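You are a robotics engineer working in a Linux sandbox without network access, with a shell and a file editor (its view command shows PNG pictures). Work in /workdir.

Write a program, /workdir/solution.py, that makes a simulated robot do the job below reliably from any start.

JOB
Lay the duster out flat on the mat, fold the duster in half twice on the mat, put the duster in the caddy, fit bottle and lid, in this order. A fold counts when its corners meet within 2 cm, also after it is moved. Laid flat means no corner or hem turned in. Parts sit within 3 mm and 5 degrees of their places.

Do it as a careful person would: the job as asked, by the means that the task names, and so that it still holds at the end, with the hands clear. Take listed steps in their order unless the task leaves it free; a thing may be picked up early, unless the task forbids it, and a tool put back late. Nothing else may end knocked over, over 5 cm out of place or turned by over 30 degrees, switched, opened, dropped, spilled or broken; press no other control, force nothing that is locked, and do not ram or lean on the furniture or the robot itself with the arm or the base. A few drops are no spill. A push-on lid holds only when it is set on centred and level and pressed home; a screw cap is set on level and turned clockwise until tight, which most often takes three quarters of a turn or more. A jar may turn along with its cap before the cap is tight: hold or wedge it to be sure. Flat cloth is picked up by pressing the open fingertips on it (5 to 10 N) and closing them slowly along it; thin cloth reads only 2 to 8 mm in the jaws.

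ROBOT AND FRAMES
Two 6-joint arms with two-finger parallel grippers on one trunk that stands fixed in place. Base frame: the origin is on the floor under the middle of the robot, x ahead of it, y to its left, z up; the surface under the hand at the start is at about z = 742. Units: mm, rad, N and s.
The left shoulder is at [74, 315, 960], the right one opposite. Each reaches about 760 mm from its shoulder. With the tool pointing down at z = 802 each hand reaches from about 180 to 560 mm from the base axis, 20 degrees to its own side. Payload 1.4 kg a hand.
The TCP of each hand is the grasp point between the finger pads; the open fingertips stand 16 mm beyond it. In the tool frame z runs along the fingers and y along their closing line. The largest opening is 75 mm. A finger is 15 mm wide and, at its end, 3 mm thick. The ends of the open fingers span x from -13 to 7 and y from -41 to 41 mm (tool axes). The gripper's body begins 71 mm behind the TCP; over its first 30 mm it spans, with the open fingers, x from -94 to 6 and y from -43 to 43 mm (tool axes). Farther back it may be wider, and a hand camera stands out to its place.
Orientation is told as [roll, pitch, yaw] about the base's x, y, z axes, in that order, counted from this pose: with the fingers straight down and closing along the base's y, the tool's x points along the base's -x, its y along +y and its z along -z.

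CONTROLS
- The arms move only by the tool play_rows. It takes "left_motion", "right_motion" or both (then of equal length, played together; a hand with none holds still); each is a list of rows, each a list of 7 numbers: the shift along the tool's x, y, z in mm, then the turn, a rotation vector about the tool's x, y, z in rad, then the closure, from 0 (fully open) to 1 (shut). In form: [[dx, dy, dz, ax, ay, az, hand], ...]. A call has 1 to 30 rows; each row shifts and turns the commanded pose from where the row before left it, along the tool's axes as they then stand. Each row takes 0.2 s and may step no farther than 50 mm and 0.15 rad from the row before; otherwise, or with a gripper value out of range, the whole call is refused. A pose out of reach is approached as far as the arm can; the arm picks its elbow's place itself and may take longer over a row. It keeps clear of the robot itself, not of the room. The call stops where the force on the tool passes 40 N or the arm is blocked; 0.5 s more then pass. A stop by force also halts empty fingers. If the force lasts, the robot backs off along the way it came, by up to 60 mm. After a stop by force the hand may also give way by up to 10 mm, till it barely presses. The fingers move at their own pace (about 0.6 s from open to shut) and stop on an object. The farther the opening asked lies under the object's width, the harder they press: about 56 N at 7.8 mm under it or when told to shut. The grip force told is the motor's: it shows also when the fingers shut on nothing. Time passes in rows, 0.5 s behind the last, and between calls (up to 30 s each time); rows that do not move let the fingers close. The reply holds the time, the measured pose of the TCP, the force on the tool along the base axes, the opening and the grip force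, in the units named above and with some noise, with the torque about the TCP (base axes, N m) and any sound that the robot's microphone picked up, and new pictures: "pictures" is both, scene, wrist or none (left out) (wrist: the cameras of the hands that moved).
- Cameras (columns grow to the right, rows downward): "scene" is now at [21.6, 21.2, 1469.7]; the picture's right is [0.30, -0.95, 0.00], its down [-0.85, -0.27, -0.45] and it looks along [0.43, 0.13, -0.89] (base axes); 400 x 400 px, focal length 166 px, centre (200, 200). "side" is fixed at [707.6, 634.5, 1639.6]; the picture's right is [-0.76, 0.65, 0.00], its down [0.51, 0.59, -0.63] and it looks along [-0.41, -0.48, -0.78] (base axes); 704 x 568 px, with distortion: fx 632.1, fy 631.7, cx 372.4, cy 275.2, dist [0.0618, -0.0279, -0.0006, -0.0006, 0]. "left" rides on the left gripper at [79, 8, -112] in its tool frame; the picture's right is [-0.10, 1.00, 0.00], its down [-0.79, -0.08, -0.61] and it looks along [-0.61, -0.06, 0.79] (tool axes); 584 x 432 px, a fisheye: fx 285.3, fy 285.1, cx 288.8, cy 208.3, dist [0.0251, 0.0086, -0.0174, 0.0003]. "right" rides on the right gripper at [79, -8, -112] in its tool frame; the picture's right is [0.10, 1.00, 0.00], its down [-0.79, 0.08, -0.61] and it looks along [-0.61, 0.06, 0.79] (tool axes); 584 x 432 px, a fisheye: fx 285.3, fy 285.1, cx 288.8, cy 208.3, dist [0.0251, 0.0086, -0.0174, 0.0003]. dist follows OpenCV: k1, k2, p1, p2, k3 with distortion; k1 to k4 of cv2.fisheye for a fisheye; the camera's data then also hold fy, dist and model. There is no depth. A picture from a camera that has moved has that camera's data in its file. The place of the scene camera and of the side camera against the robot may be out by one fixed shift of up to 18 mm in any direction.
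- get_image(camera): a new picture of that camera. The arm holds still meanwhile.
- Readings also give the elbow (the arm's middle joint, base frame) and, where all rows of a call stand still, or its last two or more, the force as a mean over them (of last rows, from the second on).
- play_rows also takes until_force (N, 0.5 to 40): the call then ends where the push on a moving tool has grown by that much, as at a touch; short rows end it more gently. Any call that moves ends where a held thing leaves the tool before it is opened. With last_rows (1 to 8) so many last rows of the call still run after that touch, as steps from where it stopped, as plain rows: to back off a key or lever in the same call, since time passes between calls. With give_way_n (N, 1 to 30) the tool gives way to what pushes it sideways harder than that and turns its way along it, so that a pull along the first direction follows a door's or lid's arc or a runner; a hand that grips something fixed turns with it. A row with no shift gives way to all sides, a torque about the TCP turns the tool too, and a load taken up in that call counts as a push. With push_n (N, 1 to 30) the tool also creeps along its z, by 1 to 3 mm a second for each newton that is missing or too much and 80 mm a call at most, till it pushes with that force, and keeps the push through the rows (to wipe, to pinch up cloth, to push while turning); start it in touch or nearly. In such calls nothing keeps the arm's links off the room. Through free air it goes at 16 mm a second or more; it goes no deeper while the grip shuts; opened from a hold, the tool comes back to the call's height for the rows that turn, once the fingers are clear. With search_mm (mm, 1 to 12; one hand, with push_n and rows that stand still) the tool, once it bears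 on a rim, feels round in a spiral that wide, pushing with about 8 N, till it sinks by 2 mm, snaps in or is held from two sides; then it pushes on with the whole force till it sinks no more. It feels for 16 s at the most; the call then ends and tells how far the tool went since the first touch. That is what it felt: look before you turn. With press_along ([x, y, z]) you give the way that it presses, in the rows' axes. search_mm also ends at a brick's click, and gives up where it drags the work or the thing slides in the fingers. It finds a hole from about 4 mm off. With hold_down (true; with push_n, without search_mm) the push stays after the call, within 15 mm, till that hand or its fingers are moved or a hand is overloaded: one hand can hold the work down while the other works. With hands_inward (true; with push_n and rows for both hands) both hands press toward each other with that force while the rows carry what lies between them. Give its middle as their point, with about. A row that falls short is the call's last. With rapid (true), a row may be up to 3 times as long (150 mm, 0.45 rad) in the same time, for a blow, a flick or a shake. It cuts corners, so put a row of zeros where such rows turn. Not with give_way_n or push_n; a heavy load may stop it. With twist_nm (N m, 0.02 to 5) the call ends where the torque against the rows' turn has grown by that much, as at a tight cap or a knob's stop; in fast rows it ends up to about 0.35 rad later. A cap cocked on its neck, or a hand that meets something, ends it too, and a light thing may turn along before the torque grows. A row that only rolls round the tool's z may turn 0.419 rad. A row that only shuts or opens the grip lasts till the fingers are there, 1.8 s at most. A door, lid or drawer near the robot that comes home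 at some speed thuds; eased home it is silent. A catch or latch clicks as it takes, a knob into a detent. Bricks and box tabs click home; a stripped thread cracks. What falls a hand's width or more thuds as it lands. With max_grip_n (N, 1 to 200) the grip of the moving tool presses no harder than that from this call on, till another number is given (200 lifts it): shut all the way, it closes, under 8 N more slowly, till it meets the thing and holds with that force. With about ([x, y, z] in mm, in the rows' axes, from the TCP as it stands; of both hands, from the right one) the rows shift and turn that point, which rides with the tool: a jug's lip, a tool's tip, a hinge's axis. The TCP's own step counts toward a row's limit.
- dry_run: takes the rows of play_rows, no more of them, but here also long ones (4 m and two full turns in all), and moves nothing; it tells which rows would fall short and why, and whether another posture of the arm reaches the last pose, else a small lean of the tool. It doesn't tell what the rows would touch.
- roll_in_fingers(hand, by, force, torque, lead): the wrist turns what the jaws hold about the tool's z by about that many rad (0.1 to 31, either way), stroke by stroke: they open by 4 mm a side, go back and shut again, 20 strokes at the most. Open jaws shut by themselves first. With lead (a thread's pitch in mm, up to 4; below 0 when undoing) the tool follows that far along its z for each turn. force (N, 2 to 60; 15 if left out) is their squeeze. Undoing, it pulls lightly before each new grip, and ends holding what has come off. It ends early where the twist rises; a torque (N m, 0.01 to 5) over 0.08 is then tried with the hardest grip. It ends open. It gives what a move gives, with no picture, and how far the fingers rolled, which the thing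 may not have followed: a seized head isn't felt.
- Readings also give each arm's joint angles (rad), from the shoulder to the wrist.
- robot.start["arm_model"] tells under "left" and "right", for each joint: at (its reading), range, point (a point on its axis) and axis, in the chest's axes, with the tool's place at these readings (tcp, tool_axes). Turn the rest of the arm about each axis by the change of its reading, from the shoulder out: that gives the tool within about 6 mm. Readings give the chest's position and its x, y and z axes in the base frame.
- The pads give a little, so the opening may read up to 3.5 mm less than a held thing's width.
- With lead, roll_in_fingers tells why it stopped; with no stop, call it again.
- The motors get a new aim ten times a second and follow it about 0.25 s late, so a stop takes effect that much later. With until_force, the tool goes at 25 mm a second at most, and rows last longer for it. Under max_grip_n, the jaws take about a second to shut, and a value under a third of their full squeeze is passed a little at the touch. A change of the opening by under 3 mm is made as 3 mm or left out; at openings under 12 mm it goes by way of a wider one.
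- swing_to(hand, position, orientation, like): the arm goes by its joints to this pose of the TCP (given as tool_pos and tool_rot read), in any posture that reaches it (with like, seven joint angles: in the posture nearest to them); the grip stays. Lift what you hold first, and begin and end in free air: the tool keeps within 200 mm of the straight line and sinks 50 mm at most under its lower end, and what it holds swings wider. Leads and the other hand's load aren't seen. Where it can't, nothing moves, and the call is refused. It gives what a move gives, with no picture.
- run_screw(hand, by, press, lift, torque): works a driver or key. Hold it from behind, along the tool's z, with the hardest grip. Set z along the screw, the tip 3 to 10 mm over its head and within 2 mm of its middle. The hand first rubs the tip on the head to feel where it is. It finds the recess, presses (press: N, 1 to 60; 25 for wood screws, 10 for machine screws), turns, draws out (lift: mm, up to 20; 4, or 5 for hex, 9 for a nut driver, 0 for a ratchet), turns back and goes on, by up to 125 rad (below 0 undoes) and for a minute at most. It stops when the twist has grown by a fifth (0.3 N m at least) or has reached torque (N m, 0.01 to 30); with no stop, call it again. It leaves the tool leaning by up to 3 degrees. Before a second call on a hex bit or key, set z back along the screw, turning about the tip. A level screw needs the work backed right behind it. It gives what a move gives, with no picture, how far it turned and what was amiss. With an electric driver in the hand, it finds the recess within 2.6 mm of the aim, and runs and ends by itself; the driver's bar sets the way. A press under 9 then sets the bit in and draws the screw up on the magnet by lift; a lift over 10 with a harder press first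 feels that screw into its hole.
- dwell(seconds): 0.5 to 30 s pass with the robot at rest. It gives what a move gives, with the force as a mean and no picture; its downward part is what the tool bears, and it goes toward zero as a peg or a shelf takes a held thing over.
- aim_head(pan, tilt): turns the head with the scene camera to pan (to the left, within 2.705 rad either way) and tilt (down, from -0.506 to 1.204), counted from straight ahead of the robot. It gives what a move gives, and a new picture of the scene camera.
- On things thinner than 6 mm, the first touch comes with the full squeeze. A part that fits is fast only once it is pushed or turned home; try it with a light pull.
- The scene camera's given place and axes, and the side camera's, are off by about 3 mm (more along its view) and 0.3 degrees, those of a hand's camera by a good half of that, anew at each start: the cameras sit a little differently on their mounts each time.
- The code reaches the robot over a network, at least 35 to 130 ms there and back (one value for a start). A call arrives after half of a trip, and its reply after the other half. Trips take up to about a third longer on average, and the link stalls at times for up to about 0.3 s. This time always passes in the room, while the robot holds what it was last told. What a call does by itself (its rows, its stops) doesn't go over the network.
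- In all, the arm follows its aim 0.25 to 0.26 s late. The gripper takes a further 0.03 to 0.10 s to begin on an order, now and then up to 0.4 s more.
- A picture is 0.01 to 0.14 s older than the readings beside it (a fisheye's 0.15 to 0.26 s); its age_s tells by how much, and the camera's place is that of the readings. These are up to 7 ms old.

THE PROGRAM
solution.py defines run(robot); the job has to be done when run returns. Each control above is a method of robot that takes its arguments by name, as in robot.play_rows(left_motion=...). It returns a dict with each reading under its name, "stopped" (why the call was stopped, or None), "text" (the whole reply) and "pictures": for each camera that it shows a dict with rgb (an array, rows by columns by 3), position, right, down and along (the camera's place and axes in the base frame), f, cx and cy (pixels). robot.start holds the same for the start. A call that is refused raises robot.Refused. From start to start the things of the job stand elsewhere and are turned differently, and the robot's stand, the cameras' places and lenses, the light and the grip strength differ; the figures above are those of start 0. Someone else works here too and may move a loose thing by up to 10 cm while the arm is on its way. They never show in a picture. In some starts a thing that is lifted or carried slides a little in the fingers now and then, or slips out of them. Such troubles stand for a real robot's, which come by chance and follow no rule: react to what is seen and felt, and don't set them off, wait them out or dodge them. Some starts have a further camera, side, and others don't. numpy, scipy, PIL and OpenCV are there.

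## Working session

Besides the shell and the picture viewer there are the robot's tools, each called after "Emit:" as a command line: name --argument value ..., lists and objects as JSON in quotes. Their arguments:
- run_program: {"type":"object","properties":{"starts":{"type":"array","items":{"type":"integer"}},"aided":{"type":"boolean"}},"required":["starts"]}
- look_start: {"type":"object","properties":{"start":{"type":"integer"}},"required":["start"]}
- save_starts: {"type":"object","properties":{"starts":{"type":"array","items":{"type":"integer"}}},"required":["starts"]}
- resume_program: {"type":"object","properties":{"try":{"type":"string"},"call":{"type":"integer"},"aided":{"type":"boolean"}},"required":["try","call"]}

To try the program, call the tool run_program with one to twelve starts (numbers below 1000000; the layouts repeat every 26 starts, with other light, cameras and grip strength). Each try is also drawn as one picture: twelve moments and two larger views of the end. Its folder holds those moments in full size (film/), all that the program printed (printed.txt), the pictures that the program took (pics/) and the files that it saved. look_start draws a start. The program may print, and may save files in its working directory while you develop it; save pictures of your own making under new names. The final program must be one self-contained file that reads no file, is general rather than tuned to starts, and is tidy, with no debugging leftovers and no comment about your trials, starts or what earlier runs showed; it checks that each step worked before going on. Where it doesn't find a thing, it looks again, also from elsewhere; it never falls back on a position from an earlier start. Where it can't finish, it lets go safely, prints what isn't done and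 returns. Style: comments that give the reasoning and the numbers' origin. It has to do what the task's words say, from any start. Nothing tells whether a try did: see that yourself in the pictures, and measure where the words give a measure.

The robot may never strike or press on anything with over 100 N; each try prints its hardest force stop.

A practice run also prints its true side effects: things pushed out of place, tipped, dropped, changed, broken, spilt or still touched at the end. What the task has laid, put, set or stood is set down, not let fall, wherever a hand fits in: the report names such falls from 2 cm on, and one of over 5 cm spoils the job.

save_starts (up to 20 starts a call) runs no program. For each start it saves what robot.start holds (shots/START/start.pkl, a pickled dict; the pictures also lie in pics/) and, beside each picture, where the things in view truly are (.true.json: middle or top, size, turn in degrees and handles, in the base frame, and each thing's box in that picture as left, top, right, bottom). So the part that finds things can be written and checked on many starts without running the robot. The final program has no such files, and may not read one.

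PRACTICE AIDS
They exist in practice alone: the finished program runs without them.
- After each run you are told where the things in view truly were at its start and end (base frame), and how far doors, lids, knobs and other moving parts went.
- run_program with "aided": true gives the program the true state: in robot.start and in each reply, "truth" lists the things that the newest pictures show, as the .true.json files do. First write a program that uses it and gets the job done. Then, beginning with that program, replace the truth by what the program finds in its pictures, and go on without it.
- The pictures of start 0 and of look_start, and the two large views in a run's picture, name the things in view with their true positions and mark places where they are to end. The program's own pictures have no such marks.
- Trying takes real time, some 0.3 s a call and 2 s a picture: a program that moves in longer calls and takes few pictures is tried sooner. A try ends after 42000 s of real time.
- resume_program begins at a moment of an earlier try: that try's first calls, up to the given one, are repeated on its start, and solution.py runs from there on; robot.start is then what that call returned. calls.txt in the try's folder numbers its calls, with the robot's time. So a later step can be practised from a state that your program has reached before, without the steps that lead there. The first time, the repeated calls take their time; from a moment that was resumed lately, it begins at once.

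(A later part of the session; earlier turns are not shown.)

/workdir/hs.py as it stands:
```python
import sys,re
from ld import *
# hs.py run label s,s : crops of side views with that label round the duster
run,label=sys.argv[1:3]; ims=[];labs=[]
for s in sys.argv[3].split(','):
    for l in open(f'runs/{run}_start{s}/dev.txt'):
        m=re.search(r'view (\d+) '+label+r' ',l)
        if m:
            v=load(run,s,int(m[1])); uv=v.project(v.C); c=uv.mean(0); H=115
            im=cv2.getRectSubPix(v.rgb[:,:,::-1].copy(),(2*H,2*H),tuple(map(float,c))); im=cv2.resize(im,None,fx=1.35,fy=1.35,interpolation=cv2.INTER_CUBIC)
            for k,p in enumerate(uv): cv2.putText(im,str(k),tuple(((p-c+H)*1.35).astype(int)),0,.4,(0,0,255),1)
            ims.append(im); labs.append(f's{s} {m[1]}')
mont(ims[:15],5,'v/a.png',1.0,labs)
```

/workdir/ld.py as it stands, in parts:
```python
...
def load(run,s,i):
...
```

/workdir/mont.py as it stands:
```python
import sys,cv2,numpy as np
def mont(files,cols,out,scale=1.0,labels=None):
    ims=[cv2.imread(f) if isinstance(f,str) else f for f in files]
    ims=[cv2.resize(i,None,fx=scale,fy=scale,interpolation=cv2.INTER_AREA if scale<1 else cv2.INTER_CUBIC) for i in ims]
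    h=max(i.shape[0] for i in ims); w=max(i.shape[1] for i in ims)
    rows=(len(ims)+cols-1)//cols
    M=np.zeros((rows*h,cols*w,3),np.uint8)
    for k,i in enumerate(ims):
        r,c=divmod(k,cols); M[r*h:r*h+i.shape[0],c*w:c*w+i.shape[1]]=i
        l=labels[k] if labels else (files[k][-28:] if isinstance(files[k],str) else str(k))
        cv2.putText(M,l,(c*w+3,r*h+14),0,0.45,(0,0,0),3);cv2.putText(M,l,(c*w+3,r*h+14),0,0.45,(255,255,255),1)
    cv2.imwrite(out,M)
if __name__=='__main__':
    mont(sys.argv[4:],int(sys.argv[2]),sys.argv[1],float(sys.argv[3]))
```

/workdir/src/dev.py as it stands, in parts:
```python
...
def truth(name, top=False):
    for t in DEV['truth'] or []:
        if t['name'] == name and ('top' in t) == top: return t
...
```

```bash
cd /workdir && python3 hs.py 014 '(?:tent|draped)_side' 41,43,45,46,49 && cp v/a.png v/b.png && python3 hv.py 014 130 41:51 43:61 45:42 46:62 49:68 44:55 47:56 40:65 42:64; cat hv.py ld.py
```

```text
import sys
from ld import *
# hv.py run half s:i ... : crops around the duster in raw views
run=sys.argv[1]; half=int(sys.argv[2]); ims=[];labs=[]
for a in sys.argv[3:]:
    s,i=a.split(':'); v=load(run,s,int(i))
    if v is None: continue
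    C=np.array(v.truth['duster']['own_corners']); uv=v.project(C); c=uv.mean(0).astype(int)
    im=cv2.copyMakeBorder(v.rgb[:,:,::-1],200,200,200,200,cv2.BORDER_CONSTANT); im=im[c[1]+200-half:c[1]+200+half,c[0]+200-half:c[0]+200+half]
    k=450/(2*half); im=cv2.resize(im,(450,450),interpolation=cv2.INTER_CUBIC)
    for j,p in enumerate(uv): cv2.putText(im,str(j),tuple(int(x) for x in (p-c+half)*k),0,.5,(0,0,255),1)
    ims.append(im); labs.append(a+' '+v.label)
mont(ims,4,'v/a.png',1.0,labs)
import pickle,glob,cv2,numpy as np
from lib import *
from mont import mont
def load(run,s,i):
    d=glob.glob(f'runs/{run}_start{s}')[0]
    if i<0: i+=len(glob.glob(d+'/views/*.png'))
    im=cv2.imread(f'{d}/views/{i:03d}.png')
    if im is None: return None
    dd,label,tr,calls,mat=pickle.load(open(f'{d}/views/{i:03d}.pkl','rb'))
    v=object.__new__(View); v.__dict__.update(dd); v.rgb=im[:,:,::-1].copy()
    v.smooth=cv2.GaussianBlur(v.rgb.astype(np.float32),(0,0),0.7); v.share=v.smooth/(v.smooth.sum(2,keepdims=True)+20)
    if hasattr(v,'covered'): v.covered=np.unpackbits(v.covered).reshape(v.rgb.shape[:2])>0
    v.label=label; v.mat=Square(mat['centre'],mat['yaw'],mat['half']) if mat else None; v.truth={}
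    for t in tr or []: v.truth[t['name']+('T' if 'top' in t else '')]=t
    if 'matT' in v.truth and mat:
        v.off=at(v.mat.centre-np.array(v.truth['matT']['top'][:2]),0); v.C=np.array(v.truth['duster']['own_corners'])+v.off
    return v
def ortho(v,c,half=200,res=1.0,z=744):
    g=np.arange(half,-half,-res); X,Y=np.meshgrid(c[0]+g,c[1]+g,indexing='ij')
    uv=v.project(np.c_[X.ravel(),Y.ravel(),np.full(X.size,z)]).reshape(*X.shape,2).astype(np.float32)
    return cv2.remap(v.rgb[:,:,::-1].copy(),uv[...,0],uv[...,1],cv2.INTER_CUBIC), lambda p:(int(round((c[1]+half-p[1])/res)),int(round((c[0]+half-p[0])/res)))
def shown(v,half=200,res=1.0,c=None):
    im,px=ortho(v,np.array(v.truth['duster']['centre'])[:2]+v.off[:2] if c is None else c,half,res)
    im=cv2.convertScaleAbs(im,alpha=min(2.5,200/np.percentile(im[...,2],97)))
    if hasattr(v,'C'):
      for k,p in enumerate(v.C):
        q=v.on_plane(v.project(p),744)[0]; cv2.circle(im,px(q),int(7/res),(0,0,255) if p[2]<752 else (255,0,255),1)
    return im,px
def cover(v):
    if not hasattr(v,'covered'):
        uv=np.stack(np.meshgrid(np.arange(584),np.arange(432)),-1); v.covered=behind_gripper(uv,v.width)
    return v
```

View /workdir/v/b.png

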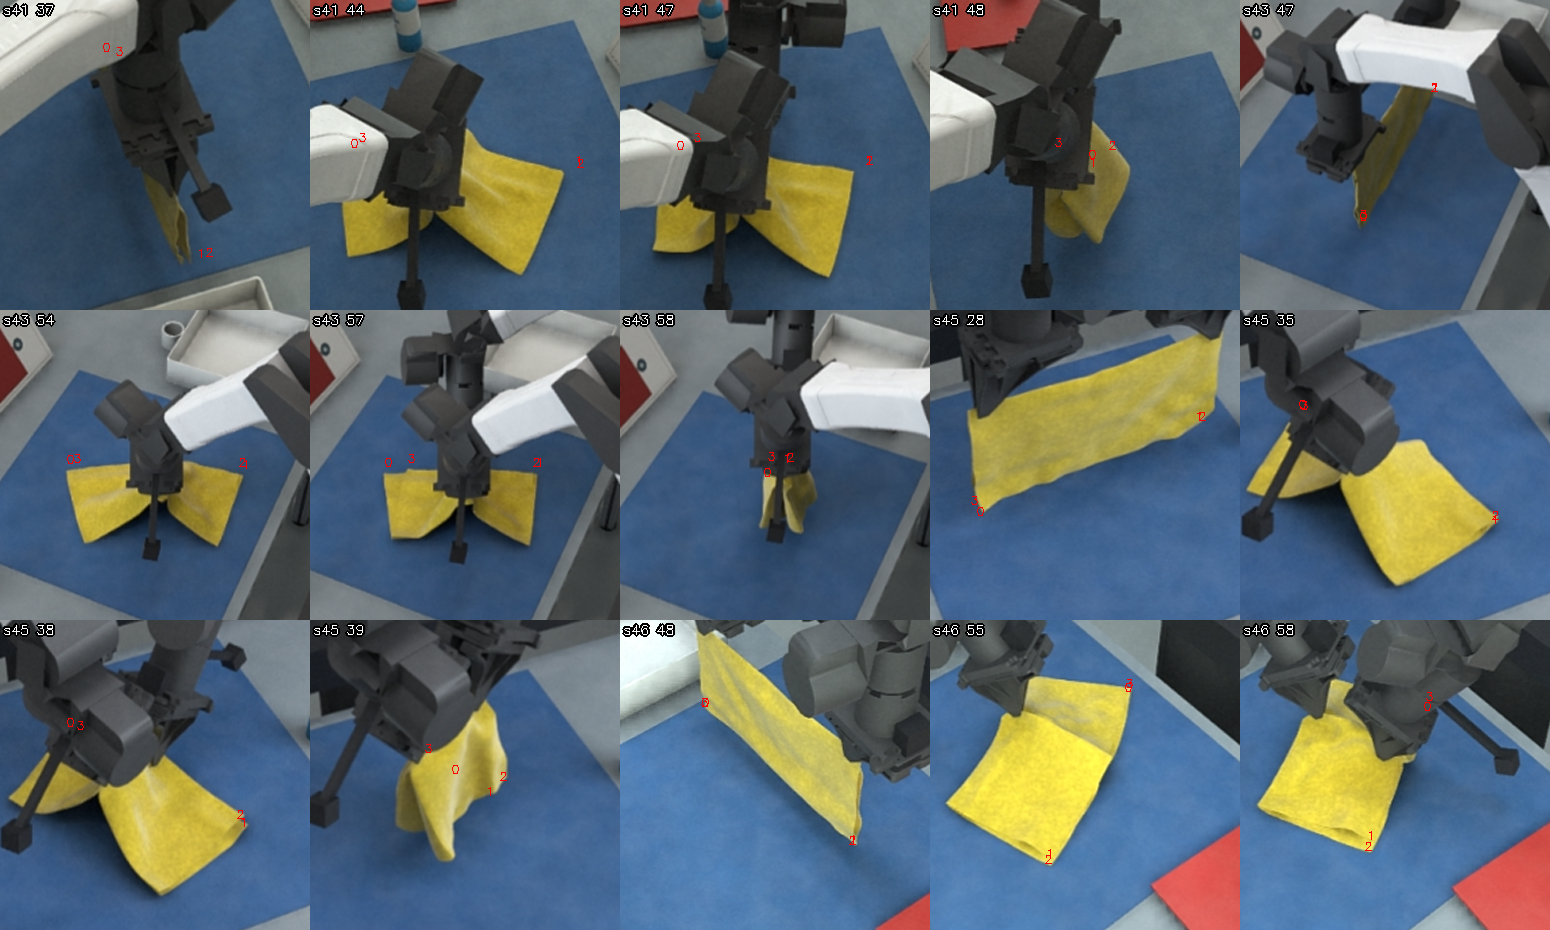

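View /workdir/v/a.png

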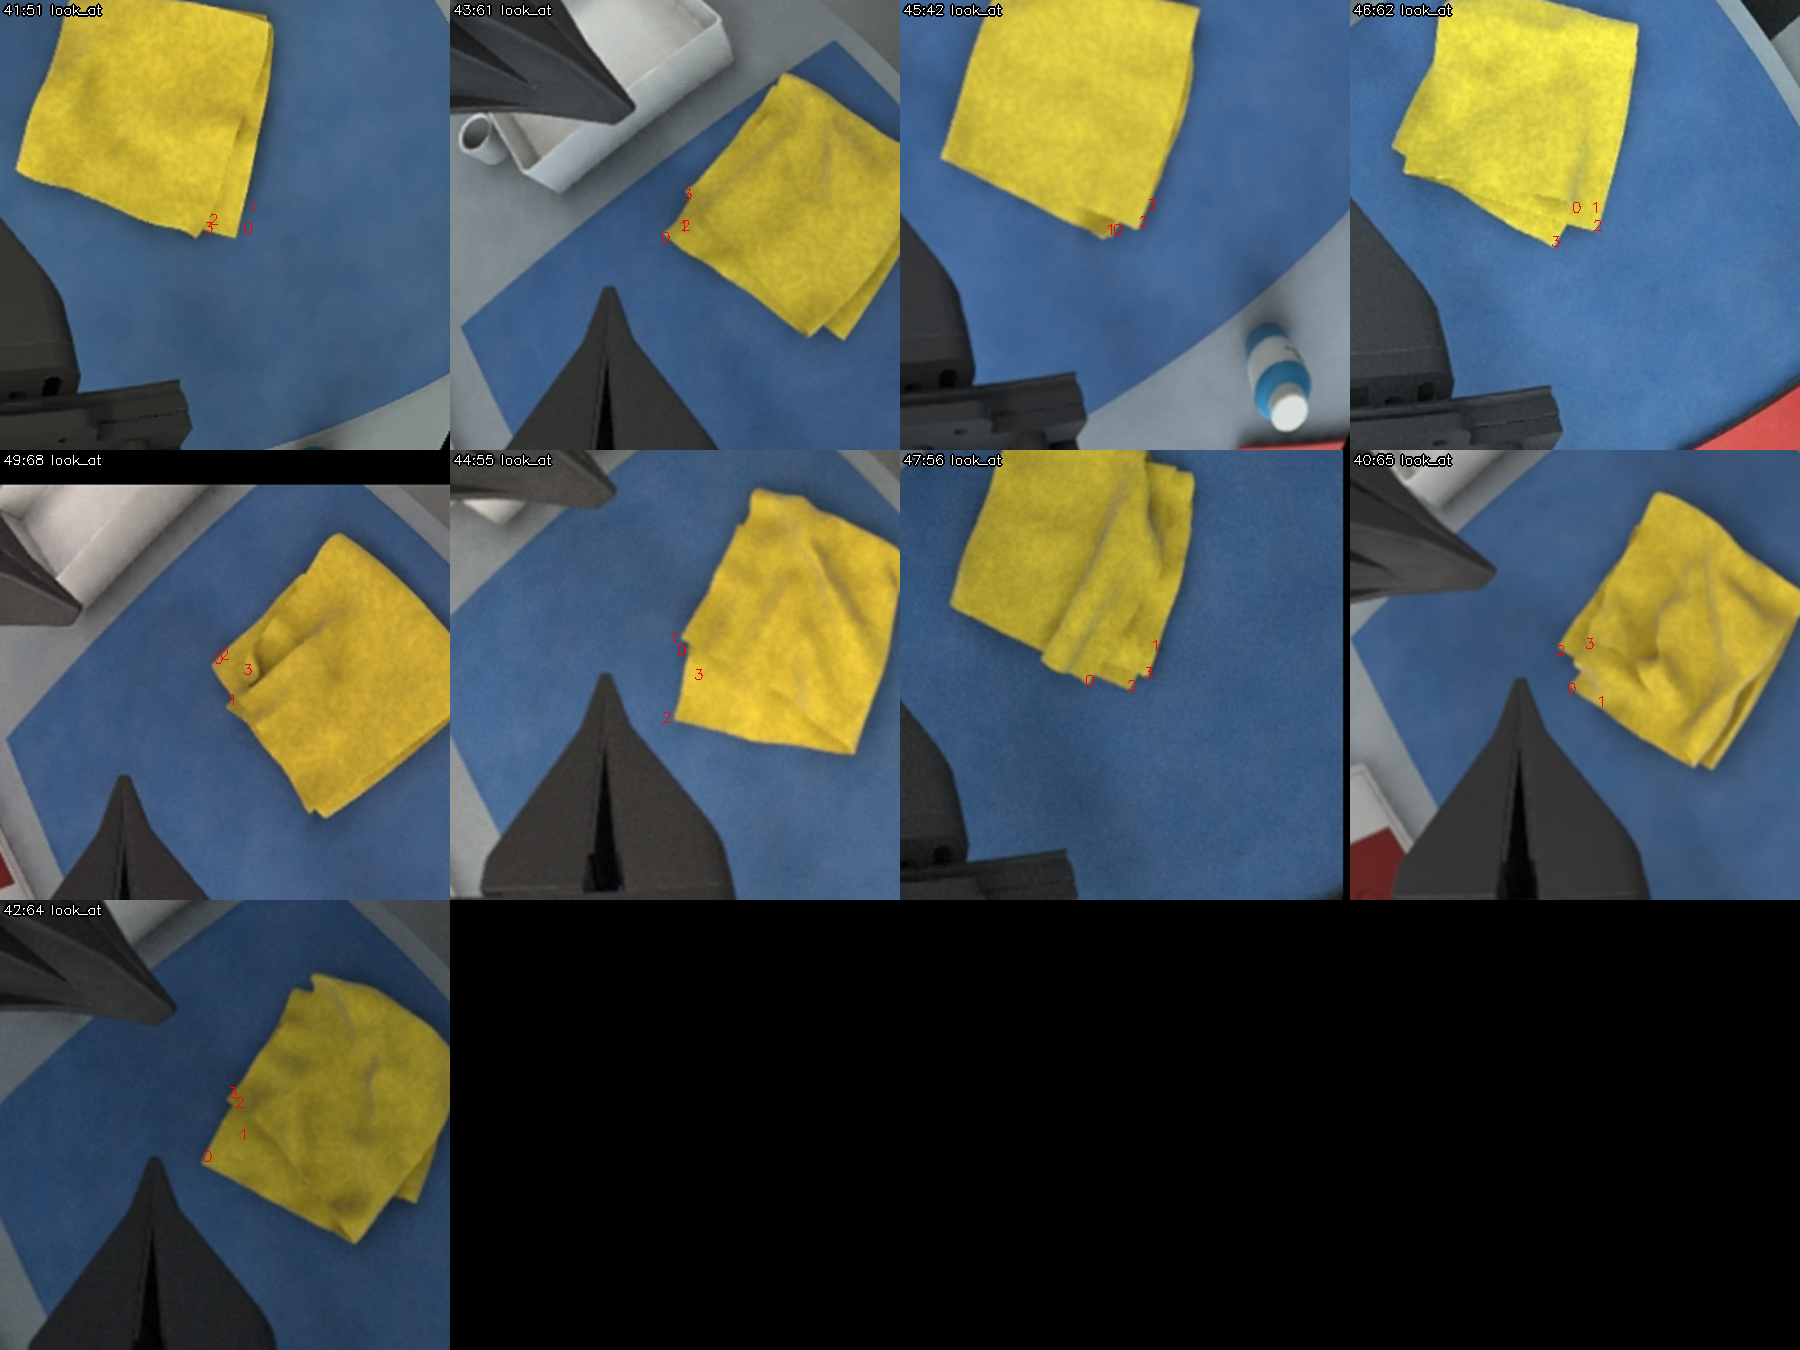

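```bash
cd /workdir; cat e7.py | cut -c1-220; echo ......; cat e8.py | cut -c1-220; python3 -c "
from ld import *
v=load('014',45,42); print(v.truth['duster'])"
```

```text
def P(*a):
    with open('dev.txt','a') as f: f.write(' '.join(str(x) for x in a)+'\n')
def show(tag,r):
    P('====',tag,[k for k in r if k not in('pictures',)]); P(r['text'])
def rows_to(arm,poses,c=0.):
    out=[]; cur=arm.sent
    for p,R in poses:
        out.append([float(v) for v in [*(cur[1].T@(p-cur[0])),*turn_vector(cur[1].T@R),c]]); cur=(p,R)
    return out
def run(robot):
    rig=Rig(robot); v=DEV['var']
    rig.mat=Square((450,50),0,210); rig.room={}
    for a in rig.arms.values(): a.calibration.mean[:]=0
    park(rig,SIDE,still=2)
    L,R=rig.arms['left'],rig.arms['right']
    if v==0:
        # out of reach
        rig.swing({'left':Stance((450,300,900),0)},still=2)
        P('sent',L.sent[0],'read',L.read[0])
        r=robot.dry_run(left_motion=[[-40,0,0,0,0,0,0]]*8); show('dry reach',r)
        r=robot.play_rows(left_motion=[[-40,0,0,0,0,0,0]]*8); show('reach',r)
        r=robot.play_rows(left_motion=[[0,0,0,0,0,0,0]]*3); show('still',r)
        r=robot.play_rows(left_motion=[[40,0,0,0,0,0,0]]*3+[[0,0,0,0,0,0,0]]*2); show('back 120',r)
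        # out and back in one call
        r=robot.play_rows(left_motion=[[-40,0,0,0,0,0,0]]*6+[[40,0,0,0,0,0,0]]*6+[[0,0,0,0,0,0,0]]*2); show('out and back',r)
        r=robot.swing_to(hand='left',position=[400,300,900],orientation=[0,0,0]); show('swing',r)
        r=robot.play_rows(left_motion=[[0,0,0,0,0,0,0]]*3); show('still',r)
        r=robot.play_rows(left_motion=[[0,0,-20,0,0,0,0]]+[[0,0,0,0,0,0,0]]*2); show('up20',r)
        r=robot.swing_to(hand='left',position=[400,200,900],orientation=[0,0,0]); 
        r=robot.swing_to(hand='right',position=[400,-200,900],orientation=[0,0,0]); show('swing2',r)
        a=[[0,-20,0,0,0,0,0]]*10; b=[[0,20,0,0,0,0,0]]*10
        try: r=robot.dry_run(left_motion=a,right_motion=b); show('dry together',r)
        except robot.Refused as e: P('refused',e)
        r=robot.play_rows(left_motion=a,right_motion=b); show('together',r)
        r=robot.play_rows(left_motion=b[:5]+[[0]*7]*2,right_motion=a[:5]+[[0]*7]*2); show('apart 100 each',r)
        r=robot.swing_to(hand='left',position=[300,200,900],orientation=[0,0,0]); 
        r=robot.play_rows(left_motion=[[20,0,0,0,0,0,0]]*12); show('toward trunk',r)
    else:
        # two-hand poses: how near may the hands come?
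        rng=np.random.default_rng(v); data=[]; t0=time.time()
        for k in range(260):
            if v==1:
                x=rng.uniform(250,520); y=rng.uniform(-60,120); z=rng.choice([745,760,850,900]); pit=rng.uniform(0,.7); tw=rng.choice([0,0,.4,-.4,.78,-.78])
                d=along(np.pi/2+tw); mk=lambda w:{h:Stance(at(np.array([x,y])+s*d*w/2,z),heading(-s*d),pit).leant(h,0) for h,s in SIDE.items()}
            elif v==2:
                x=rng.uniform(200,560); y=rng.uniform(-80,140); z=rng.uniform(745,1060); tw=rng.uniform(-.9,.9); d=along(np.pi/2+tw)
                yw={h:bearing(h,(x,y))+rng.uniform(-1.7,1.7) for h in SIDE}; pit={h:rng.uniform(-.3,.5) for h in SIDE}
                mk=lambda w:{h:Stance(at(np.array([x,y])+s*d*w/2,z),yw[h],pit[h]).pose(h) for h,s in SIDE.items()}
            else:
                y=rng.uniform(-60,100); z=rng.uniform(750,1060); w=rng.uniform(250,330)
                yw={h:-s*rng.choice([np.pi/2,rng.uniform(-.5,2)]) for h,s in SIDE.items()}
                mk=lambda u:{h:Stance((u-20,y+s*w/2,z),yw[h],0).pose(h) for h,s in SIDE.items()}
            ws=np.r_[np.linspace(420,40,27)] if v<3 else np.linspace(420,100,27)
            poses=[mk(w_) for w_ in ws]
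            ok=[all(reaches(h,*p[h],spare=5,margin=.02) for h in SIDE) for p in poses]
            if sum(ok)<12: continue
            poses=[p for p,o in zip(poses,ok) if o]; ws=ws[np.array(ok)]
            try: r=robot.dry_run(**{h+'_motion':rows_to(rig.arms[h],[p[h] for p in poses]) for h in SIDE})
            except robot.Refused as e: P('refused',e); continue
            data.append((ws,poses,{k_:x_ for k_,x_ in r.items() if k_!='pictures'}))
            if len(data)<4: show('dry',r)
            if time.time()-t0>400: break
        pickle.dump(data,open('dry.pkl','wb')); P(len(data),time.time()-t0)
......
def run(robot):
    global SHUT
    robot=Spy(robot); rig=Rig(robot); DEV['limit']=480; i=DEV['var']%12
    SHUT=2.0 if i%2 else 0.0
    DEV['shake']=(i//2)%2; DEV['swing']=0.5*((i//3)%2); DEV['carry']=i%3; DEV['high']=890 if i//6 else 830
    T2=(12,0,6,46); first=[(70,30,4,56),(100,30,4,70),(100,45,0,60),T2][(i+i//4)%4]
    DEV['tents']=[first,(100,50,4,70)]+([T2] if first!=T2 else [])
    say('VARIANT',i,'shut',SHUT,{k:DEV[k] for k in ('shake','swing','carry','high','tents')})
    try:
        calibrate(rig); DEV['rig']=rig; take_stock(rig)
        DEV['stop']=lambda d: DEV['t']>310 or (DEV['t']>260 and d.spread>.88)
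        try:
            d=flatten(rig); say('FLATTEN ENDED',d.spread); save_state(rig,'flat%d'%DEV['calls'])
            if d.spread>.75:
                s=fold_once(rig,d); say('DONE fold1'); save_state((rig,s),'strip%d'%DEV['calls'])
                p=fold_again(rig,s); say('DONE fold2'); save_state((rig,p),'packet%d'%DEV['calls'])
                put_away(rig,p); say('DONE away')
        except Failed as e: say('FAILED cloth',e); retreat(rig)
    except TimeUp: say('TIME UP')
{'name': 'duster', 'centre': [382.0, -21.0, 748.0], 'corners': [[478.0, -50.0, 760.0], [407.0, 75.0, 751.0], [282.0, 4.0, 756.0], [348.0, -119.0, 755.0]], 'top_z': 774.0, 'own_corners': [[425.0, 68.0, 744.0], [426.0, 65.0, 759.0], [407.0, 75.0, 751.0], [397.0, 70.0, 743.0]], 'lies_open': 0.27}
```

```bash
cd /workdir && cat src/p03_arm.py
```

```text
# ----------------------------------------------------------------------------
# The arms: self-calibration on the mat, and moves that allow for friction
# ----------------------------------------------------------------------------

class Calibration:
    """Kalman filter for how an arm truly stands, given its readings.

    The readings are off by up to 6 degrees. Every hand picture that shows the
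    mat's edges tells the camera's true pose, and so trains this model. All
    places in the program are thereby counted from the mat.

    Unknowns, as (mean, spread), from fits of this model to the arms:"""

    PRIOR = np.array(
        [(0, .015), (0, .02), (0, .02), (0, .05), (0, .05), (0, .06)]              # joint offsets, rad
        + [(.42, .15), (.08, .05), (.05, .05), (.07, .1), (.15, .1), (.12, .1)]    # twist per rad of lag
        + [(0, 1e-6), (.0008, .0005), (0, .0015), (.007, .004), (.008, .01), (.004, .01)]  # sag per N m
        + [(0, 1.5), (0, 1.5), (0, 4), (0, .003), (0, .003), (0, .003)]            # tool shift and turn
        + [(6, 14), (0, 14), (0, 5), (0, .008), (-.015, .008)])                    # base shift and lean
    UNMODELLED = np.diag(np.square([0.8, 0.8, 0.6, 0.002, 0.002, 0.002]))          # what such fits leave

    def __init__(self, hand):
        self.hand = hand
        self.mean = self.PRIOR[:, 0].copy()
        self.cov = np.diag(self.PRIOR[:, 1] ** 2)

    def pose(self, q, lag):
        """The true TCP and tool axes, and how they change with the unknowns."""
        p, rot, points, axes = forward(self.hand, q)
        # Rough masses (kg) of the links and the hand; only the trend with posture matters.
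        masses = [(1, points[1:3].mean(0), 1.2), (2, points[2:4].mean(0), 1.0),
                  (4, points[4], 0.85), (5, p - rot @ (30, 0, 95), 0.8)]
        load = 9.81e-3 * sum(m * (np.arange(6) <= link) * cross2(c - points, axes) for link, c, m in masses)
        m = self.mean
        p, rot, points, axes = forward(self.hand, q + m[:6] + m[6:12] * lag + m[12:18] * load)
        joints = np.vstack([np.cross(axes, p - points).T, axes.T])
        arm, lean = p + rot @ m[18:21] - points[0], turn([m[27], m[28], 0])
        base = np.vstack([np.c_[np.eye(3), np.cross(np.eye(3)[:2], arm).T], np.c_[np.zeros((3, 3)), np.eye(3)[:, :2]]])
        slope = np.hstack([joints, joints * lag, joints * load, np.kron(np.eye(2), rot), base])
        return points[0] + m[24:27] + lean @ arm, lean @ rot @ turn(m[21:24]), slope

    def joints_for(self, p, rot):
        """The readings at which the tool truly has this pose."""
        aim_p, aim_rot = p, rot
        for _ in range(3):
            q = np.clip(inverse(self.hand, aim_p, aim_rot)[0], JOINT_MIN, JOINT_MAX)
            true_p, true_rot, _ = self.pose(q, np.zeros(6))
            read_p, read_rot = forward(self.hand, q)[:2]
            aim_p, aim_rot = p + read_p - true_p, rot @ true_rot.T @ read_rot
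        return np.clip(inverse(self.hand, aim_p, aim_rot)[0], JOINT_MIN, JOINT_MAX)

    def correct(self, view, read, q, lag, mat):
        """Gives the view its true place, and the tool's as view.tool; learns from the mat's edges, if given."""
        p, rot, slope = self.pose(q, lag)
        offset, mount = read[1].T @ (view.p - read[0]), read[1].T @ view.rot
        rays = []
        if mat is not None:
            rays = view.rays(mat_border(view))
            rays = rays[np.abs(mat.outside(border_misfit(mat, MAT_Z, rays, p + rot @ offset, rot @ mount)[1])) < 90]
        spread = slope @ self.cov @ slope.T + self.UNMODELLED
        whiten = np.linalg.cholesky(np.linalg.inv(spread)).T
        x, view.support = np.zeros(6), 0

        def misfit(x):
            tool = turn(x[3:]) @ rot
            return view.focal[0] * border_misfit(mat, MAT_Z, rays, p + x[:3] + tool @ offset, tool @ mount)[0]

        def slope_at(x):
            steps = np.diag([0.1] * 3 + [0.0003] * 3)
            return np.array([(misfit(x + s) - misfit(x - s)) / (2 * s.sum()) for s in steps]).T

        if len(rays) >= 30:
            # Neighbouring border points err together, so each counts as if good to 1 px only.
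            first = np.clip(view.focal[0] * np.sqrt(np.trace(spread[3:, 3:])) + 2, 3, 25)
            for width in np.repeat(np.geomspace(first, 0.7, 5), 3):
                r, grad = misfit(x), slope_at(x)
                # What hides the mat gives false edges inside it, never outside.
                weight = 1 / (1 + (r / width / np.where(r > 0, 1 + width / 8, 1)) ** 2) ** 2 / max(width / 2, 1) ** 2
                info = grad.T @ (weight[:, None] * grad)
                pull = grad.T @ (weight * (grad @ x - r))
                x = np.linalg.solve(info + whiten.T @ whiten, pull)
            r = misfit(x)
            support = int(np.sum(np.abs(r) < 0.8))
            if support >= max(25, 0.4 * len(r)) and np.mean(r > 2.5) < 0.08 and norm(whiten @ x) < 7:
                view.support = support
                gain = self.cov @ slope.T @ whiten.T @ whiten
                self.mean += gain @ x
                self.cov -= gain @ (spread - np.linalg.inv(info + whiten.T @ whiten)) @ gain.T
            else:
                x = np.zeros(6)
        view.tool = p + x[:3], turn(x[3:]) @ rot
        view.p, view.rot = view.tool[0] + view.tool[1] @ offset, view.tool[1] @ mount
        view.surprise = x


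class Arm:
    # Friction leaves each joint about this far short of its command (readings against commands).
    FRICTION = np.array([0.005, 0.018, 0.016, 0.011, 0.010, 0.009])
    STIFFNESS = np.array([80.0, 80.0, 80.0, 10.0, 10.0, 10.0])   # N m / rad; agrees with the force readings

    def __init__(self, hand, reply):
        self.hand = hand
        self.calibration = Calibration(hand)
        self.closure = 0.0
        self.grip = None    # how it pinches the duster, while it does
        self.in_step = True     # whether the commanded pose is known exactly
        self.take(reply)
        self.anchor()

    def take(self, reply):
        rot = Rotation.from_euler("xyz", reply[self.hand + "_tool_rot"]).as_matrix() @ FINGERS_DOWN
        self.read = np.array(reply[self.hand + "_tool_pos"], float), rot
        self.q = inverse(self.hand, *self.read)[0]
        self.width, self.joints = reply[self.hand + "_width"], list(reply[self.hand + "_joint angles"])
        self.squeeze = reply[self.hand + "_finger_force"]
        self.force = np.array(reply.get(self.hand + "_mean force", reply[self.hand + "_force"]), float)

    def anchor(self):
        """Takes the present readings for the commanded pose."""
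        self.sent, self.aim, self.lead = self.read, self.q.copy(), np.zeros(6)
        self.goal = self.pose()
        self.stance = stance_of(*self.goal)

    def lag(self):
        return np.clip(self.q - inverse(self.hand, *self.sent)[0], -0.04, 0.04)

    def pose(self):
        return self.calibration.pose(self.q, self.lag())[:2]

    def tips(self):
        p, rot = self.pose()
        return p + rot @ (-3, 0, TIP)

    def command(self, q):
        """Joint command that brings the arm to q: it leads by the friction, the way each joint goes."""
        step = q - self.aim
        moving = np.abs(step) > 0.0015
        self.lead = np.where(moving, np.sign(step) * self.FRICTION, self.lead)
        self.aim = np.where(moving, q, self.aim)
        return np.clip(q + self.lead, JOINT_MIN - 0.03, JOINT_MAX + 0.03)

    def pushing(self, pose, force, point=(-3, 0, TIP)):
        """Joint command for a pose in which a point of the tool bears on something: it bends the soft joints just so far."""
        self.goal, q = pose, self.calibration.joints_for(*pose)
        p, rot, points, axes = forward(self.hand, q)
        return self.command(q + np.cross(axes, p + rot @ point - points) @ force / 1000 / self.STIFFNESS)

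    def row_to(self, q, closure):
        p, rot = forward(self.hand, q)[:2]
        row = [*(self.sent[1].T @ (p - self.sent[0])), *turn_vector(self.sent[1].T @ rot), closure]
        self.sent = p, rot
        return [float(v) for v in row]


def rest_stance(hand):
    """Up and out to the side, out of the other hand's way and of the head's view."""
    return Stance((280, 400 * SIDE[hand], 965), 0, 0.15)


def raised(hand, p, rot):
    """This pose moved up over everything on the table, and inward where the reach asks for it."""
    inward = -at(along(bearing(hand, p)), 0)
    for back in range(0, 120, 15):
        higher = at(p, max(p[2], 915)) + back * inward
        if reaches(hand, higher, rot, spare=5, margin=0):
            return higher, rot
    return p, rot


def rows_needed(hand, q0, q1):
    """A row may go 50 mm and 0.15 rad at most; the fastest eighth of the move sets the pace.

    Shoulder and elbow lift the arm's weight, and fall behind if asked for more than 0.1 rad a row."""
    poses = [forward(hand, q)[:2] for q in np.linspace(q0, q1, 9)]
    pace = max(max(norm(p1 - p0) / 46, norm(turn_vector(rot0.T @ rot1)) / 0.138)
               for (p0, rot0), (p1, rot1) in zip(poses, poses[1:]))
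    return max(1, int(np.ceil(8 * pace)), int(np.ceil((np.abs(q1 - q0) / (.14, .1, .1, .16, .16, .16)).max())))


def straight(starts, legs):
    """The hands' stances at each row on straight lines; each leg is ({hand: stance}, mm to a row)."""
    for goals, step in legs:
        # The yaw is counted from the arm's bearing, so it never passes the last joint's end stops.
        ends = {hand: [np.r_[s.tips, wrap(s.yaw - bearing(hand, s.tips)), s.pitch, s.roll] for s in (starts[hand], goal)]
                for hand, goal in goals.items()}
        count = int(np.ceil(max(max(norm((b - a)[:3]) / step, norm((b - a)[3:]) / 0.12, 1) for a, b in ends.values())))
        for share in np.arange(1, count + 1) / count:
            between = {hand: a + share * (b - a) for hand, (a, b) in ends.items()}
            yield {hand: Stance(x[:3], x[3] + bearing(hand, x), *x[4:]) for hand, x in between.items()}
        starts = goals


class Rig:
    """Both arms and the cameras. Poses given to it are true ones: (TCP, tool axes)."""

    def __init__(self, robot):
        self.robot = robot
        self.arms = {hand: Arm(hand, robot.start) for hand in SIDE}
        self.mat = self.caddy = None
        self.floor = None   # the part of the mat that is clear of other things
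        self.room = {}      # boxes to keep out of, by name, as (footprint, top)

    def take(self, reply):
        for arm in self.arms.values():
            arm.take(reply)
        return reply

    def angles(self, hand):
        return inverse(hand, *self.arms[hand].goal)[0]

    def room_gap(self, hand, q):
        """How clear one arm is of the table, the boxes and the robot's body."""
        shape = balls(hand, q)
        gaps = [body_gap(hand, q), (shape[1:, 2] - shape[1:, 3]).min() - MAT_Z]
        for square, top in self.room.values():
            gaps.append((np.hypot(square.distance(shape), np.maximum(shape[:, 2] - top, 0)) - shape[:, 3]).min())
        return min(gaps)

    def arms_gap(self, angles):
        """How clear the arms are of each other with these hands at these joint angles, and the other as it stands.

        The robot refuses a row by its own readings, so those must be clear too; 12 mm are for the commands' lead."""
        angles = {hand: angles[hand] if hand in angles else self.angles(hand) for hand in SIDE}
        least = gap(*(balls(hand, q) for hand, q in angles.items()))
        if least < 60:
            errors = {hand: arm.calibration.mean for hand, arm in self.arms.items()}
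            least = min(least + 6, gap(*(balls(hand, q - errors[hand][:6]) - np.r_[errors[hand][24:27], 0]
                                         for hand, q in angles.items())))
        return least - 12

    def clearance(self, angles):
        return min(self.arms_gap(angles), *(self.room_gap(hand, q) for hand, q in angles.items()))

    def stance_gap(self, *steps):
        """The least clearance in mm over these {hand: stance}."""
        return min(self.clearance(angles_of(poses_of(stances))) for stances in steps)

    def kept_apart(self, stances):
        """Where the arms would meet, both hands lean away from each other until they don't."""
        best = -np.inf, stances
        if len(stances) == 2:
            inward = unit(unit((stances["right"].tips - stances["left"].tips)[:2]) + (0, -1))
            for lean in np.arange(0, 0.9, 0.04):
                leant = {hand: stance.swung(SIDE[hand] * lean * inward) for hand, stance in stances.items()}
                best = max(best, (self.arms_gap(angles_of(poses_of(leant))), leant), key=lambda b: b[0])
                if best[0] >= 0:
                    break
        return best[1]

    def play(self, commands, still=0, **options):
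        """Plays joint commands, given for each hand as a list of (angles, closure)."""
        steps = {hand: [] for hand in commands}
        last = {hand: inverse(hand, *self.arms[hand].sent)[0] for hand in commands}
        for step in zip(*commands.values()):
            parts = 1 if options.get("rapid") else max(rows_needed(hand, last[hand], q) for hand, (q, _) in zip(commands, step))
            for hand, (q, closure) in zip(commands, step):
                steps[hand] += [(between, closure) for between in np.linspace(last[hand], q, parts + 1)[1:]]
                last[hand], self.arms[hand].closure = q, closure
        for hand in commands:
            steps[hand] += [(last[hand], self.arms[hand].closure)] * still
        count = max(map(len, steps.values()))
        for first in range(0, count, 30):
            rows = {hand + "_motion": [self.arms[hand].row_to(*step) for step in steps[hand][first:first + 30]]
                    for hand in commands}
            reply = self.take(self.robot.play_rows(**rows, **options))
            # A row that falls short ends the call as well, but is told under a name of its own.
            stopped = reply["stopped"] or next((name for name in reply if "out of reach" in name), None)
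            if not stopped:
                continue
            say('SHORT', [reply[n] for n in reply if 'out of reach' in n], 'gap', self.arms_gap({h: a.q + a.calibration.mean[:6] for h, a in self.arms.items()}), [np.round(a.q, 3).tolist() for a in self.arms.values()]) #DEV
            for arm in self.arms.values():     # after a stop the robot commands the pose that it measures
                arm.sent, arm.in_step = arm.read if arm.hand in commands else arm.sent, False
            if "left the tool" not in stopped or any(self.arms[hand].grip is None for hand in commands):
                for hand in commands:
                    self.arms[hand].anchor()
                raise Knocked(stopped)
            # Cloth that shifts between closing jaws stops a call too, so go on; the caller checks its grip.
            row = re.search(r"row (\d+)", stopped)
            done = min(first + (int(row.group(1)) if row else 30), count - 1)
            return self.play({hand: steps[hand][done:] for hand in commands}, **options)

    def fall_into_step(self, hand):
        """Rows only shift the commanded pose. After a call was cut short, this tells the robot the pose itself."""
        arm = self.arms[hand]
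        angles = Rotation.from_matrix(arm.sent[1] @ FINGERS_DOWN).as_euler("xyz")
        try:
            before = arm.read[0] #DEV
            self.take(self.robot.swing_to(hand=hand, position=arm.sent[0].tolist(), orientation=angles.tolist(), like=arm.joints))
            say('INSTEP', hand, arm.read[0] - before) #DEV
            arm.in_step = True
        except self.robot.Refused as refusal:
            print("swing_to:", refusal)

    def follow(self, path, still=0, **options):
        """Goes by the joints through a list of {hand: pose}, a row or more to each."""
        commands = {}
        for hand, goal in path[-1].items():
            arm = self.arms[hand]
            commands[hand] = [(arm.command(arm.calibration.joints_for(*poses[hand])), arm.closure) for poses in path]
            arm.goal = goal
        self.play(commands, still, **options)

    def swing(self, goals, still=0):
        """By the joints to these poses or stances, round about if the straight way is not clear."""
        poses = {hand: goal.pose(hand) if isinstance(goal, Stance) else goal for hand, goal in goals.items()}
        now, first = {hand: self.arms[hand].goal for hand in goals}, []

        def aside(where):
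            return {hand: stance_of(*pose).moved((0, 55 * SIDE[hand], 45)).pose(hand) for hand, pose in where.items()}

        def least_gap(route):
            stops = [np.array([*angles_of(stop).values()]) for stop in [now] + route + [poses]]
            return min(self.clearance(dict(zip(poses, q))) for a, b in zip(stops, stops[1:]) for q in np.linspace(a, b, 12))

        if self.arms_gap({}) < -5:  # from so near, the robot lets the arms only part
            now = aside(now)
            first = [now]
        rest = {hand: rest_stance(hand).pose(hand) for hand in goals}
        risen, above = ({hand: raised(hand, *where[hand]) for hand in goals} for where in (now, poses))
        routes = [[], [above], [risen], [risen, above], [aside(poses)], [aside(now)], [aside(now), aside(poses)],
                  [risen, aside(above), aside(poses)], [aside(now), aside(risen), aside(above), aside(poses)]]
        routes += [[risen, {**risen, hand: above[hand]}, above] for hand in goals]
        routes += [[aside(risen), rest, {**rest, hand: aside(above)[hand]}, aside(above)] for hand in goals]
        enough = min(5, *(self.clearance(angles_of(end)) - 3 for end in (now, poses)))
        route = next((route for route in routes if least_gap(route) >= enough), None)
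        if route is None:
            route = max(routes, key=least_gap)
            say('tight swing', least_gap(route), enough) #DEV
            if least_gap(route) < min(enough - 5, -18):   # more than the balls and boxes have to spare
                raise Failed("no clear way for the arm")
        for hand, goal in goals.items():
            self.arms[hand].stance = goal if isinstance(goal, Stance) else stance_of(*goal)
        self.follow(first + route + [poses], still)
        for hand in goals:
            if not self.arms[hand].in_step:
                self.fall_into_step(hand)
                self.follow([{hand: poses[hand]}], still)

    def line(self, *legs, still=0, **options):
        """Straight from stance to stance; each leg is ({hand: stance}, mm to a row)."""
        steps = [self.kept_apart(stances) for stances in straight({hand: arm.stance for hand, arm in self.arms.items()}, legs)]
        for hand, stance in steps[-1].items():
            self.arms[hand].stance = stance
        self.follow([poses_of(stances) for stances in steps], still, **options)

    def shifted(self, hands, shift):
        return {hand: self.arms[hand].stance.moved(shift) for hand in hands}

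    def press(self, hands, force, still=1):
        """Leans the fingertips on what is under them."""
        self.play({hand: [(self.arms[hand].pushing(self.arms[hand].goal, -share * force * UP), self.arms[hand].closure)
                          for share in (0.5, 1)] for hand in hands}, still)

    def rub(self, shifts, widths, force, rows, still=1):
        """Slides the hands by these shifts with a downward force, while the jaws go to these openings."""
        commands = {}
        for hand, shift in shifts.items():
            arm = self.arms[hand]
            closures = np.linspace(arm.closure, 1 - widths[hand] / OPENING, rows + 1)[1:]
            # Small steps under 12 mm would go by way of a wider opening, so that part is one step.
            closures[:-1] = np.minimum(closures[:-1], 0.8)
            start, step, commands[hand] = arm.stance, arm.grip.step * (closures[-1] > 0.9), []
            for row, closure in enumerate(closures, 1):
                arm.stance = start.moved(shift * row / rows)
                if step:
                    arm.stance.roll = np.arcsin(step / max(OPENING * (1 - closure), 10 + 1.5 * abs(step)))
                # A row that only works the jaws may last 1.8 s; with a hair of roll it lasts 0.2 s.
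                hair = (0, 0, 0, 0, 0, 0.002 * ((rows - row) % 2))
                commands[hand].append((arm.pushing(arm.stance.pose(hand), -force * UP) + hair, float(closure)))
        self.play(commands, still)

    def slide(self, legs, force):
        """Drags the fingertips over the mat with a downward force; each leg is a shift for each hand.

        The soft wrists would trail by 2 cm, so the commands also allow for friction of 0.6 times that force."""
        commands = {hand: [] for hand in legs[0]}
        for shifts in legs:
            rows = int(np.ceil(max(map(norm, shifts.values())) / 7))
            for hand, shift in shifts.items():
                arm = self.arms[hand]
                for _ in range(rows):
                    arm.stance = arm.stance.moved(at(shift / rows, 0))
                    commands[hand].append((arm.pushing(arm.stance.pose(hand), force * at(0.6 * unit(shift), -1)), arm.closure))
        self.play(commands, still=1)

    def settle(self, hands, within=2.0, tries=3):
        """Takes out what friction has left between each hand and its goal."""
        for _ in range(tries):
            commands = {}
            for hand in hands:
                arm = self.arms[hand]
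                p, rot = arm.pose()
                if norm(p - arm.goal[0]) + 100 * norm(turn_vector(rot @ arm.goal[1].T)) <= within + 0.5:
                    continue
                error = arm.calibration.joints_for(*arm.goal) - arm.calibration.joints_for(p, rot)
                lead, way = inverse(hand, *arm.sent)[0] - arm.q, np.sign(error)
                # A joint that is pushed the right way already needs the rest of the way on top;
                # one that must turn back needs its friction the other way as well.
                moving = np.abs(error) > np.array([1, 1, 1, 2, 2, 4]) * 0.001
                arm.lead = np.where(moving, way * np.maximum(way * lead, 0.85 * Arm.FRICTION), lead)
                arm.aim = arm.q + error * moving
                commands[hand] = [(arm.aim + arm.lead, arm.closure)]
            if not commands:
                return
            self.play(commands, still=1)

    def grip(self, widths, still=0, **options):
        """Moves the jaws to these openings; the row lasts until they are there."""
        self.play({hand: [(inverse(hand, *self.arms[hand].sent)[0], 1 - width / OPENING)]
                   for hand, width in widths.items()}, still, **options)

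    def look(self, hand, learn=True):
        """A picture from a hand at rest, with its true place. learn=False leaves the calibration alone."""
        arm = self.arms[hand]
        for _ in range(4):
            view = View(self.robot.get_image(camera=hand)["pictures"][hand])
            # A picture is older than its given place, so it is of use only if the arm had come to rest.
            if norm(view.p - arm.read[0] - arm.read[1] @ hand_camera(hand)[0]) < 2.5:
                break
            say('stale', norm(view.p - arm.read[0] - arm.read[1] @ hand_camera(hand)[0])) #DEV
            self.take(self.robot.dwell(seconds=0.5))
        arm.calibration.correct(view, arm.read, arm.q, arm.lag(), self.mat if learn else None)
        rows, cols = view.rgb.shape[:2]
        covered = behind_gripper(np.stack(np.meshgrid(np.arange(cols), np.arange(rows)), -1), arm.width).astype(np.uint8)
        for *centre, radius in balls(OTHER[hand], self.angles(OTHER[hand])):
            size = view.focal[0] * (radius + 15) / max(norm(centre - view.p), 100)
            cv2.circle(covered, tuple(int(x) for x in view.project(centre)[0]), int(size), 1, -1)
        view.covered = covered > 0
        return view
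```

```bash
cd /workdir && cat e6.py | cut -c1-250; cat e3.py | cut -c1-200 | head -70; grep -l "edge\|T2" old/*/* 2>/dev/null | head; ls runs | cut -d_ -f1 | uniq -c; python3 hv.py 014 150 45:31 45:32 46:51 46:52 41:40 41:41 43:50 43:51
```

```text
def run(robot):
    robot=Spy(robot); rig=Rig(robot); DEV['limit']=470; DEV['edge']=DEV['var']%2
    try:
        calibrate(rig); DEV['rig']=rig; take_stock(rig)
        DEV['stop']=lambda d: DEV['t']>290 or (DEV['t']>235 and d.spread>.85)
        try:
            d=flatten(rig); say('FLATTEN ENDED',d.spread)
            if d.spread>.75:
                s=fold_once(rig,d); say('DONE fold1'); p=fold_again(rig,s); say('DONE fold2'); put_away(rig,p); say('DONE away')
        except Failed as e: say('FAILED cloth',e); retreat(rig)
        DEV['limit']=DEV['t']+300
        for part in (Bottle,Lid):
            try: fit_part(rig,part); say('DONE',part.name)
            except Failed as e: say('GAVE UP',e)
            dev_parts(rig)
        park(rig,SIDE)
    except TimeUp: say('TIME UP')
def grasp(hand,xy,yaw,free=0.6,z=MAT_Z,flip=0.0):
    best=(np.inf,None)
    for dy in np.arange(-free,free+.01,.1):
        for k,y in enumerate((yaw+dy,yaw+dy+np.pi)):
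            for pitch in np.arange(-.6,.71,.05):
                c=abs(pitch)*1.5+abs(dy)+0.1*abs(wrap(y-bearing(hand,xy)))+flip*k
                if c>=best[0]: continue
                s=Stance(at(xy,z),y,pitch)
                if reaches(hand,*s.leant(hand,0)) and reaches(hand,*s.moved(25*UP).leant(hand,0)): best=(c,s)
    return best[1]
def pinch(rig,G,opening=45,force=6):
    for h in G: rig.arms[h].closure=1-opening/OPENING
    up=lambda dz:{h:s.moved(dz*UP) for h,s in G.items()}
    rig.swing({h:s.raised_to(880) for h,s in G.items()})
    rig.line((up(45),30),still=3)
    for h in G: rig.look(h)
    rig.line((up(10),15),still=1); rig.settle(G,2.0,1); rig.line((up(2),10))
    if force: rig.press(G,force)
    for h in G: say('press err',rig.arms[h].pose()[0]-rig.arms[h].goal[0],rig.arms[h].force)
    rig.grip({h:0 for h in G},rows=5,still=1)
    rig.line((up(50),15),still=1)
    for h in G: rig.look(h); say('width',rig.arms[h].width)
    return all(rig.arms[h].width>.5 for h in G)
def release(rig,hands):
    rig.grip({h:32 for h in hands},rows=2,still=1)
    rig.line(({h:rig.arms[h].stance.moved(40*UP) for h in hands},15),({h:rig.arms[h].stance.raised_to(880) for h in hands},40))
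def overview(rig,h,n=2,keep_other=False,c=None):
    if not keep_other: park(rig,[OTHER[h]])
    vs=[]
    for i in range(n): vs.append(look_at(rig,h,spread_over(Square(rig.mat.centre+(-40,0) if c is None else c,0,160),MAT_Z),370,unlike=vs))
def S(h,xy,z,yaw,pitch=0): return Stance(at(xy,z),wrist_yaw(h,xy,yaw),pitch)
def run(robot):
    robot=Spy(robot); rig=Rig(robot); calibrate(rig)
    off=rig.mat.centre-truth('mat',True)['top'][:2]; say('mat off',off,rig.mat.yaw)
    C=lambda:np.array(truth('duster')['own_corners'])+at(off,0)
    mid=lambda:np.array(truth('duster')['centre'])[:2]+off
    var=int(os.getcwd().split('start')[-1]); m=rig.mat.centre
    h='left' if m[1]>40 else 'right'; o=OTHER[h]; sd=SIDE[h]; x=m[0]-80
    say('STEP heap',h,var)
    for dz in (28,40):
        g=grasp(h,mid(),bearing(h,mid()),z=truth('duster')['top_z']-dz)
        if pinch(rig,{h:g},50,0): break
    top=S(h,(x,m[1]+sd*130),1070,bearing(h,(x,m[1])))
    rig.line(({h:top},35))
    if var%2:
        rig.line(*[({h:top.moved(UP*z)},50) for z in (-45,0,-45,0,-45,0)],still=1)
    side(rig); L=1070-C()[:,2].min(); say('hang',L)
    z1=min(1070,MAT_Z+L+10)
    rig.line(({h:top.raised_to(z1)},35),({h:S(h,(x,m[1]+sd*(130-L*.95)),780,top.yaw)},30))
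    release(rig,[h]); overview(rig,h)
    say('STEP corner')
    c=C(); i=int(np.argmax(c[:,1]*sd)); d=unit(mid()-c[i,:2])
    if not pinch(rig,{h:grasp(h,c[i,:2]+d*18,heading(d),flip=.3)}): return
    y0=rig.arms[h].stance.yaw; rel=(0,np.pi/2,np.pi)[(var//2)%3]
    yaw=-sd*(np.pi/2-rel); say('rel',rel,'pinched facing in',float(np.cos(y0-heading(d))))
    rig.line(({h:S(h,(x,m[1]),1000,y0)},35),({h:S(h,(x,m[1]-sd*200),1190,yaw)},35),still=3); side(rig)
    c=C(); say('diag',norm(c[i]-c[(i+2)%4]),norm(c[i]-c[(i+1)%4]),norm(c[i]-c[(i-1)%4]))
    rig.line(({h:S(h,(x,m[1]+sd*190),800,yaw)},30),still=1)
    side(rig); overview(rig,o,2,True,np.array([x,m[1]-sd*70]))
    say('STEP second')
    c=C(); j=max(((i+1)%4,(i-1)%4),key=lambda j:abs(c[j,0]-mid()[0])); d=unit(mid()-c[j,:2])
    g=grasp(o,c[j,:2]+d*14,heading(d),z=max(MAT_Z,c[j,2]-10))
    if g is None or not pinch(rig,{o:g},36,6 if c[j,2]<752 else 0): return
    side_len=300; yc=np.clip(0,m[1]-40,m[1]+40)
    both=lambda x,z,w,yaw,pitch=0:{k:S(k,(x,yc+SIDE[k]*w/2),z,SIDE[k]*yaw,pitch) for k in SIDE}
    x0=max(m[0]-200,230); x1=m[0]+105
    rig.line((both(x0+60,900,230,0),30),(both(x0,1060,250,0),30),still=2); side(rig); c=C(); say('edge',norm(c[i]-c[j]),norm(c[(i+2)%4]-c[(j+2)%4]),rig.arms[h].force)
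    rig.line((both(x0,1060,275,0),10),still=2); side(rig); c=C(); say('edge',norm(c[i]-c[j]),norm(c[(i+2)%4]-c[(j+2)%4]),rig.arms[h].force)
    rig.line((both(x1-30,765,275,0.3),30),(both(x1,750,275,0.4),15),still=1); side(rig)
    release(rig,SIDE); overview(rig,h); side(rig)
old/src_009/p2_camera.py
old/src_009/p3_arm.py
old/src_009/p4_looking.py
old/src_009/p5_cloth_sight.py
old/src_013/p02_camera.py
old/src_013/p03_arm.py
old/src_013/p04_looking.py
old/src_013/p05_parts_sight.py
old/src_013/p06_cloth_sight.py
old/src_013/p07_pinching.py
      1 003
      3 004
      3 005
      1 006
      1 007
     12 008
     12 009
     12 010
     12 011
      4 012
     12 013
     12 014
```

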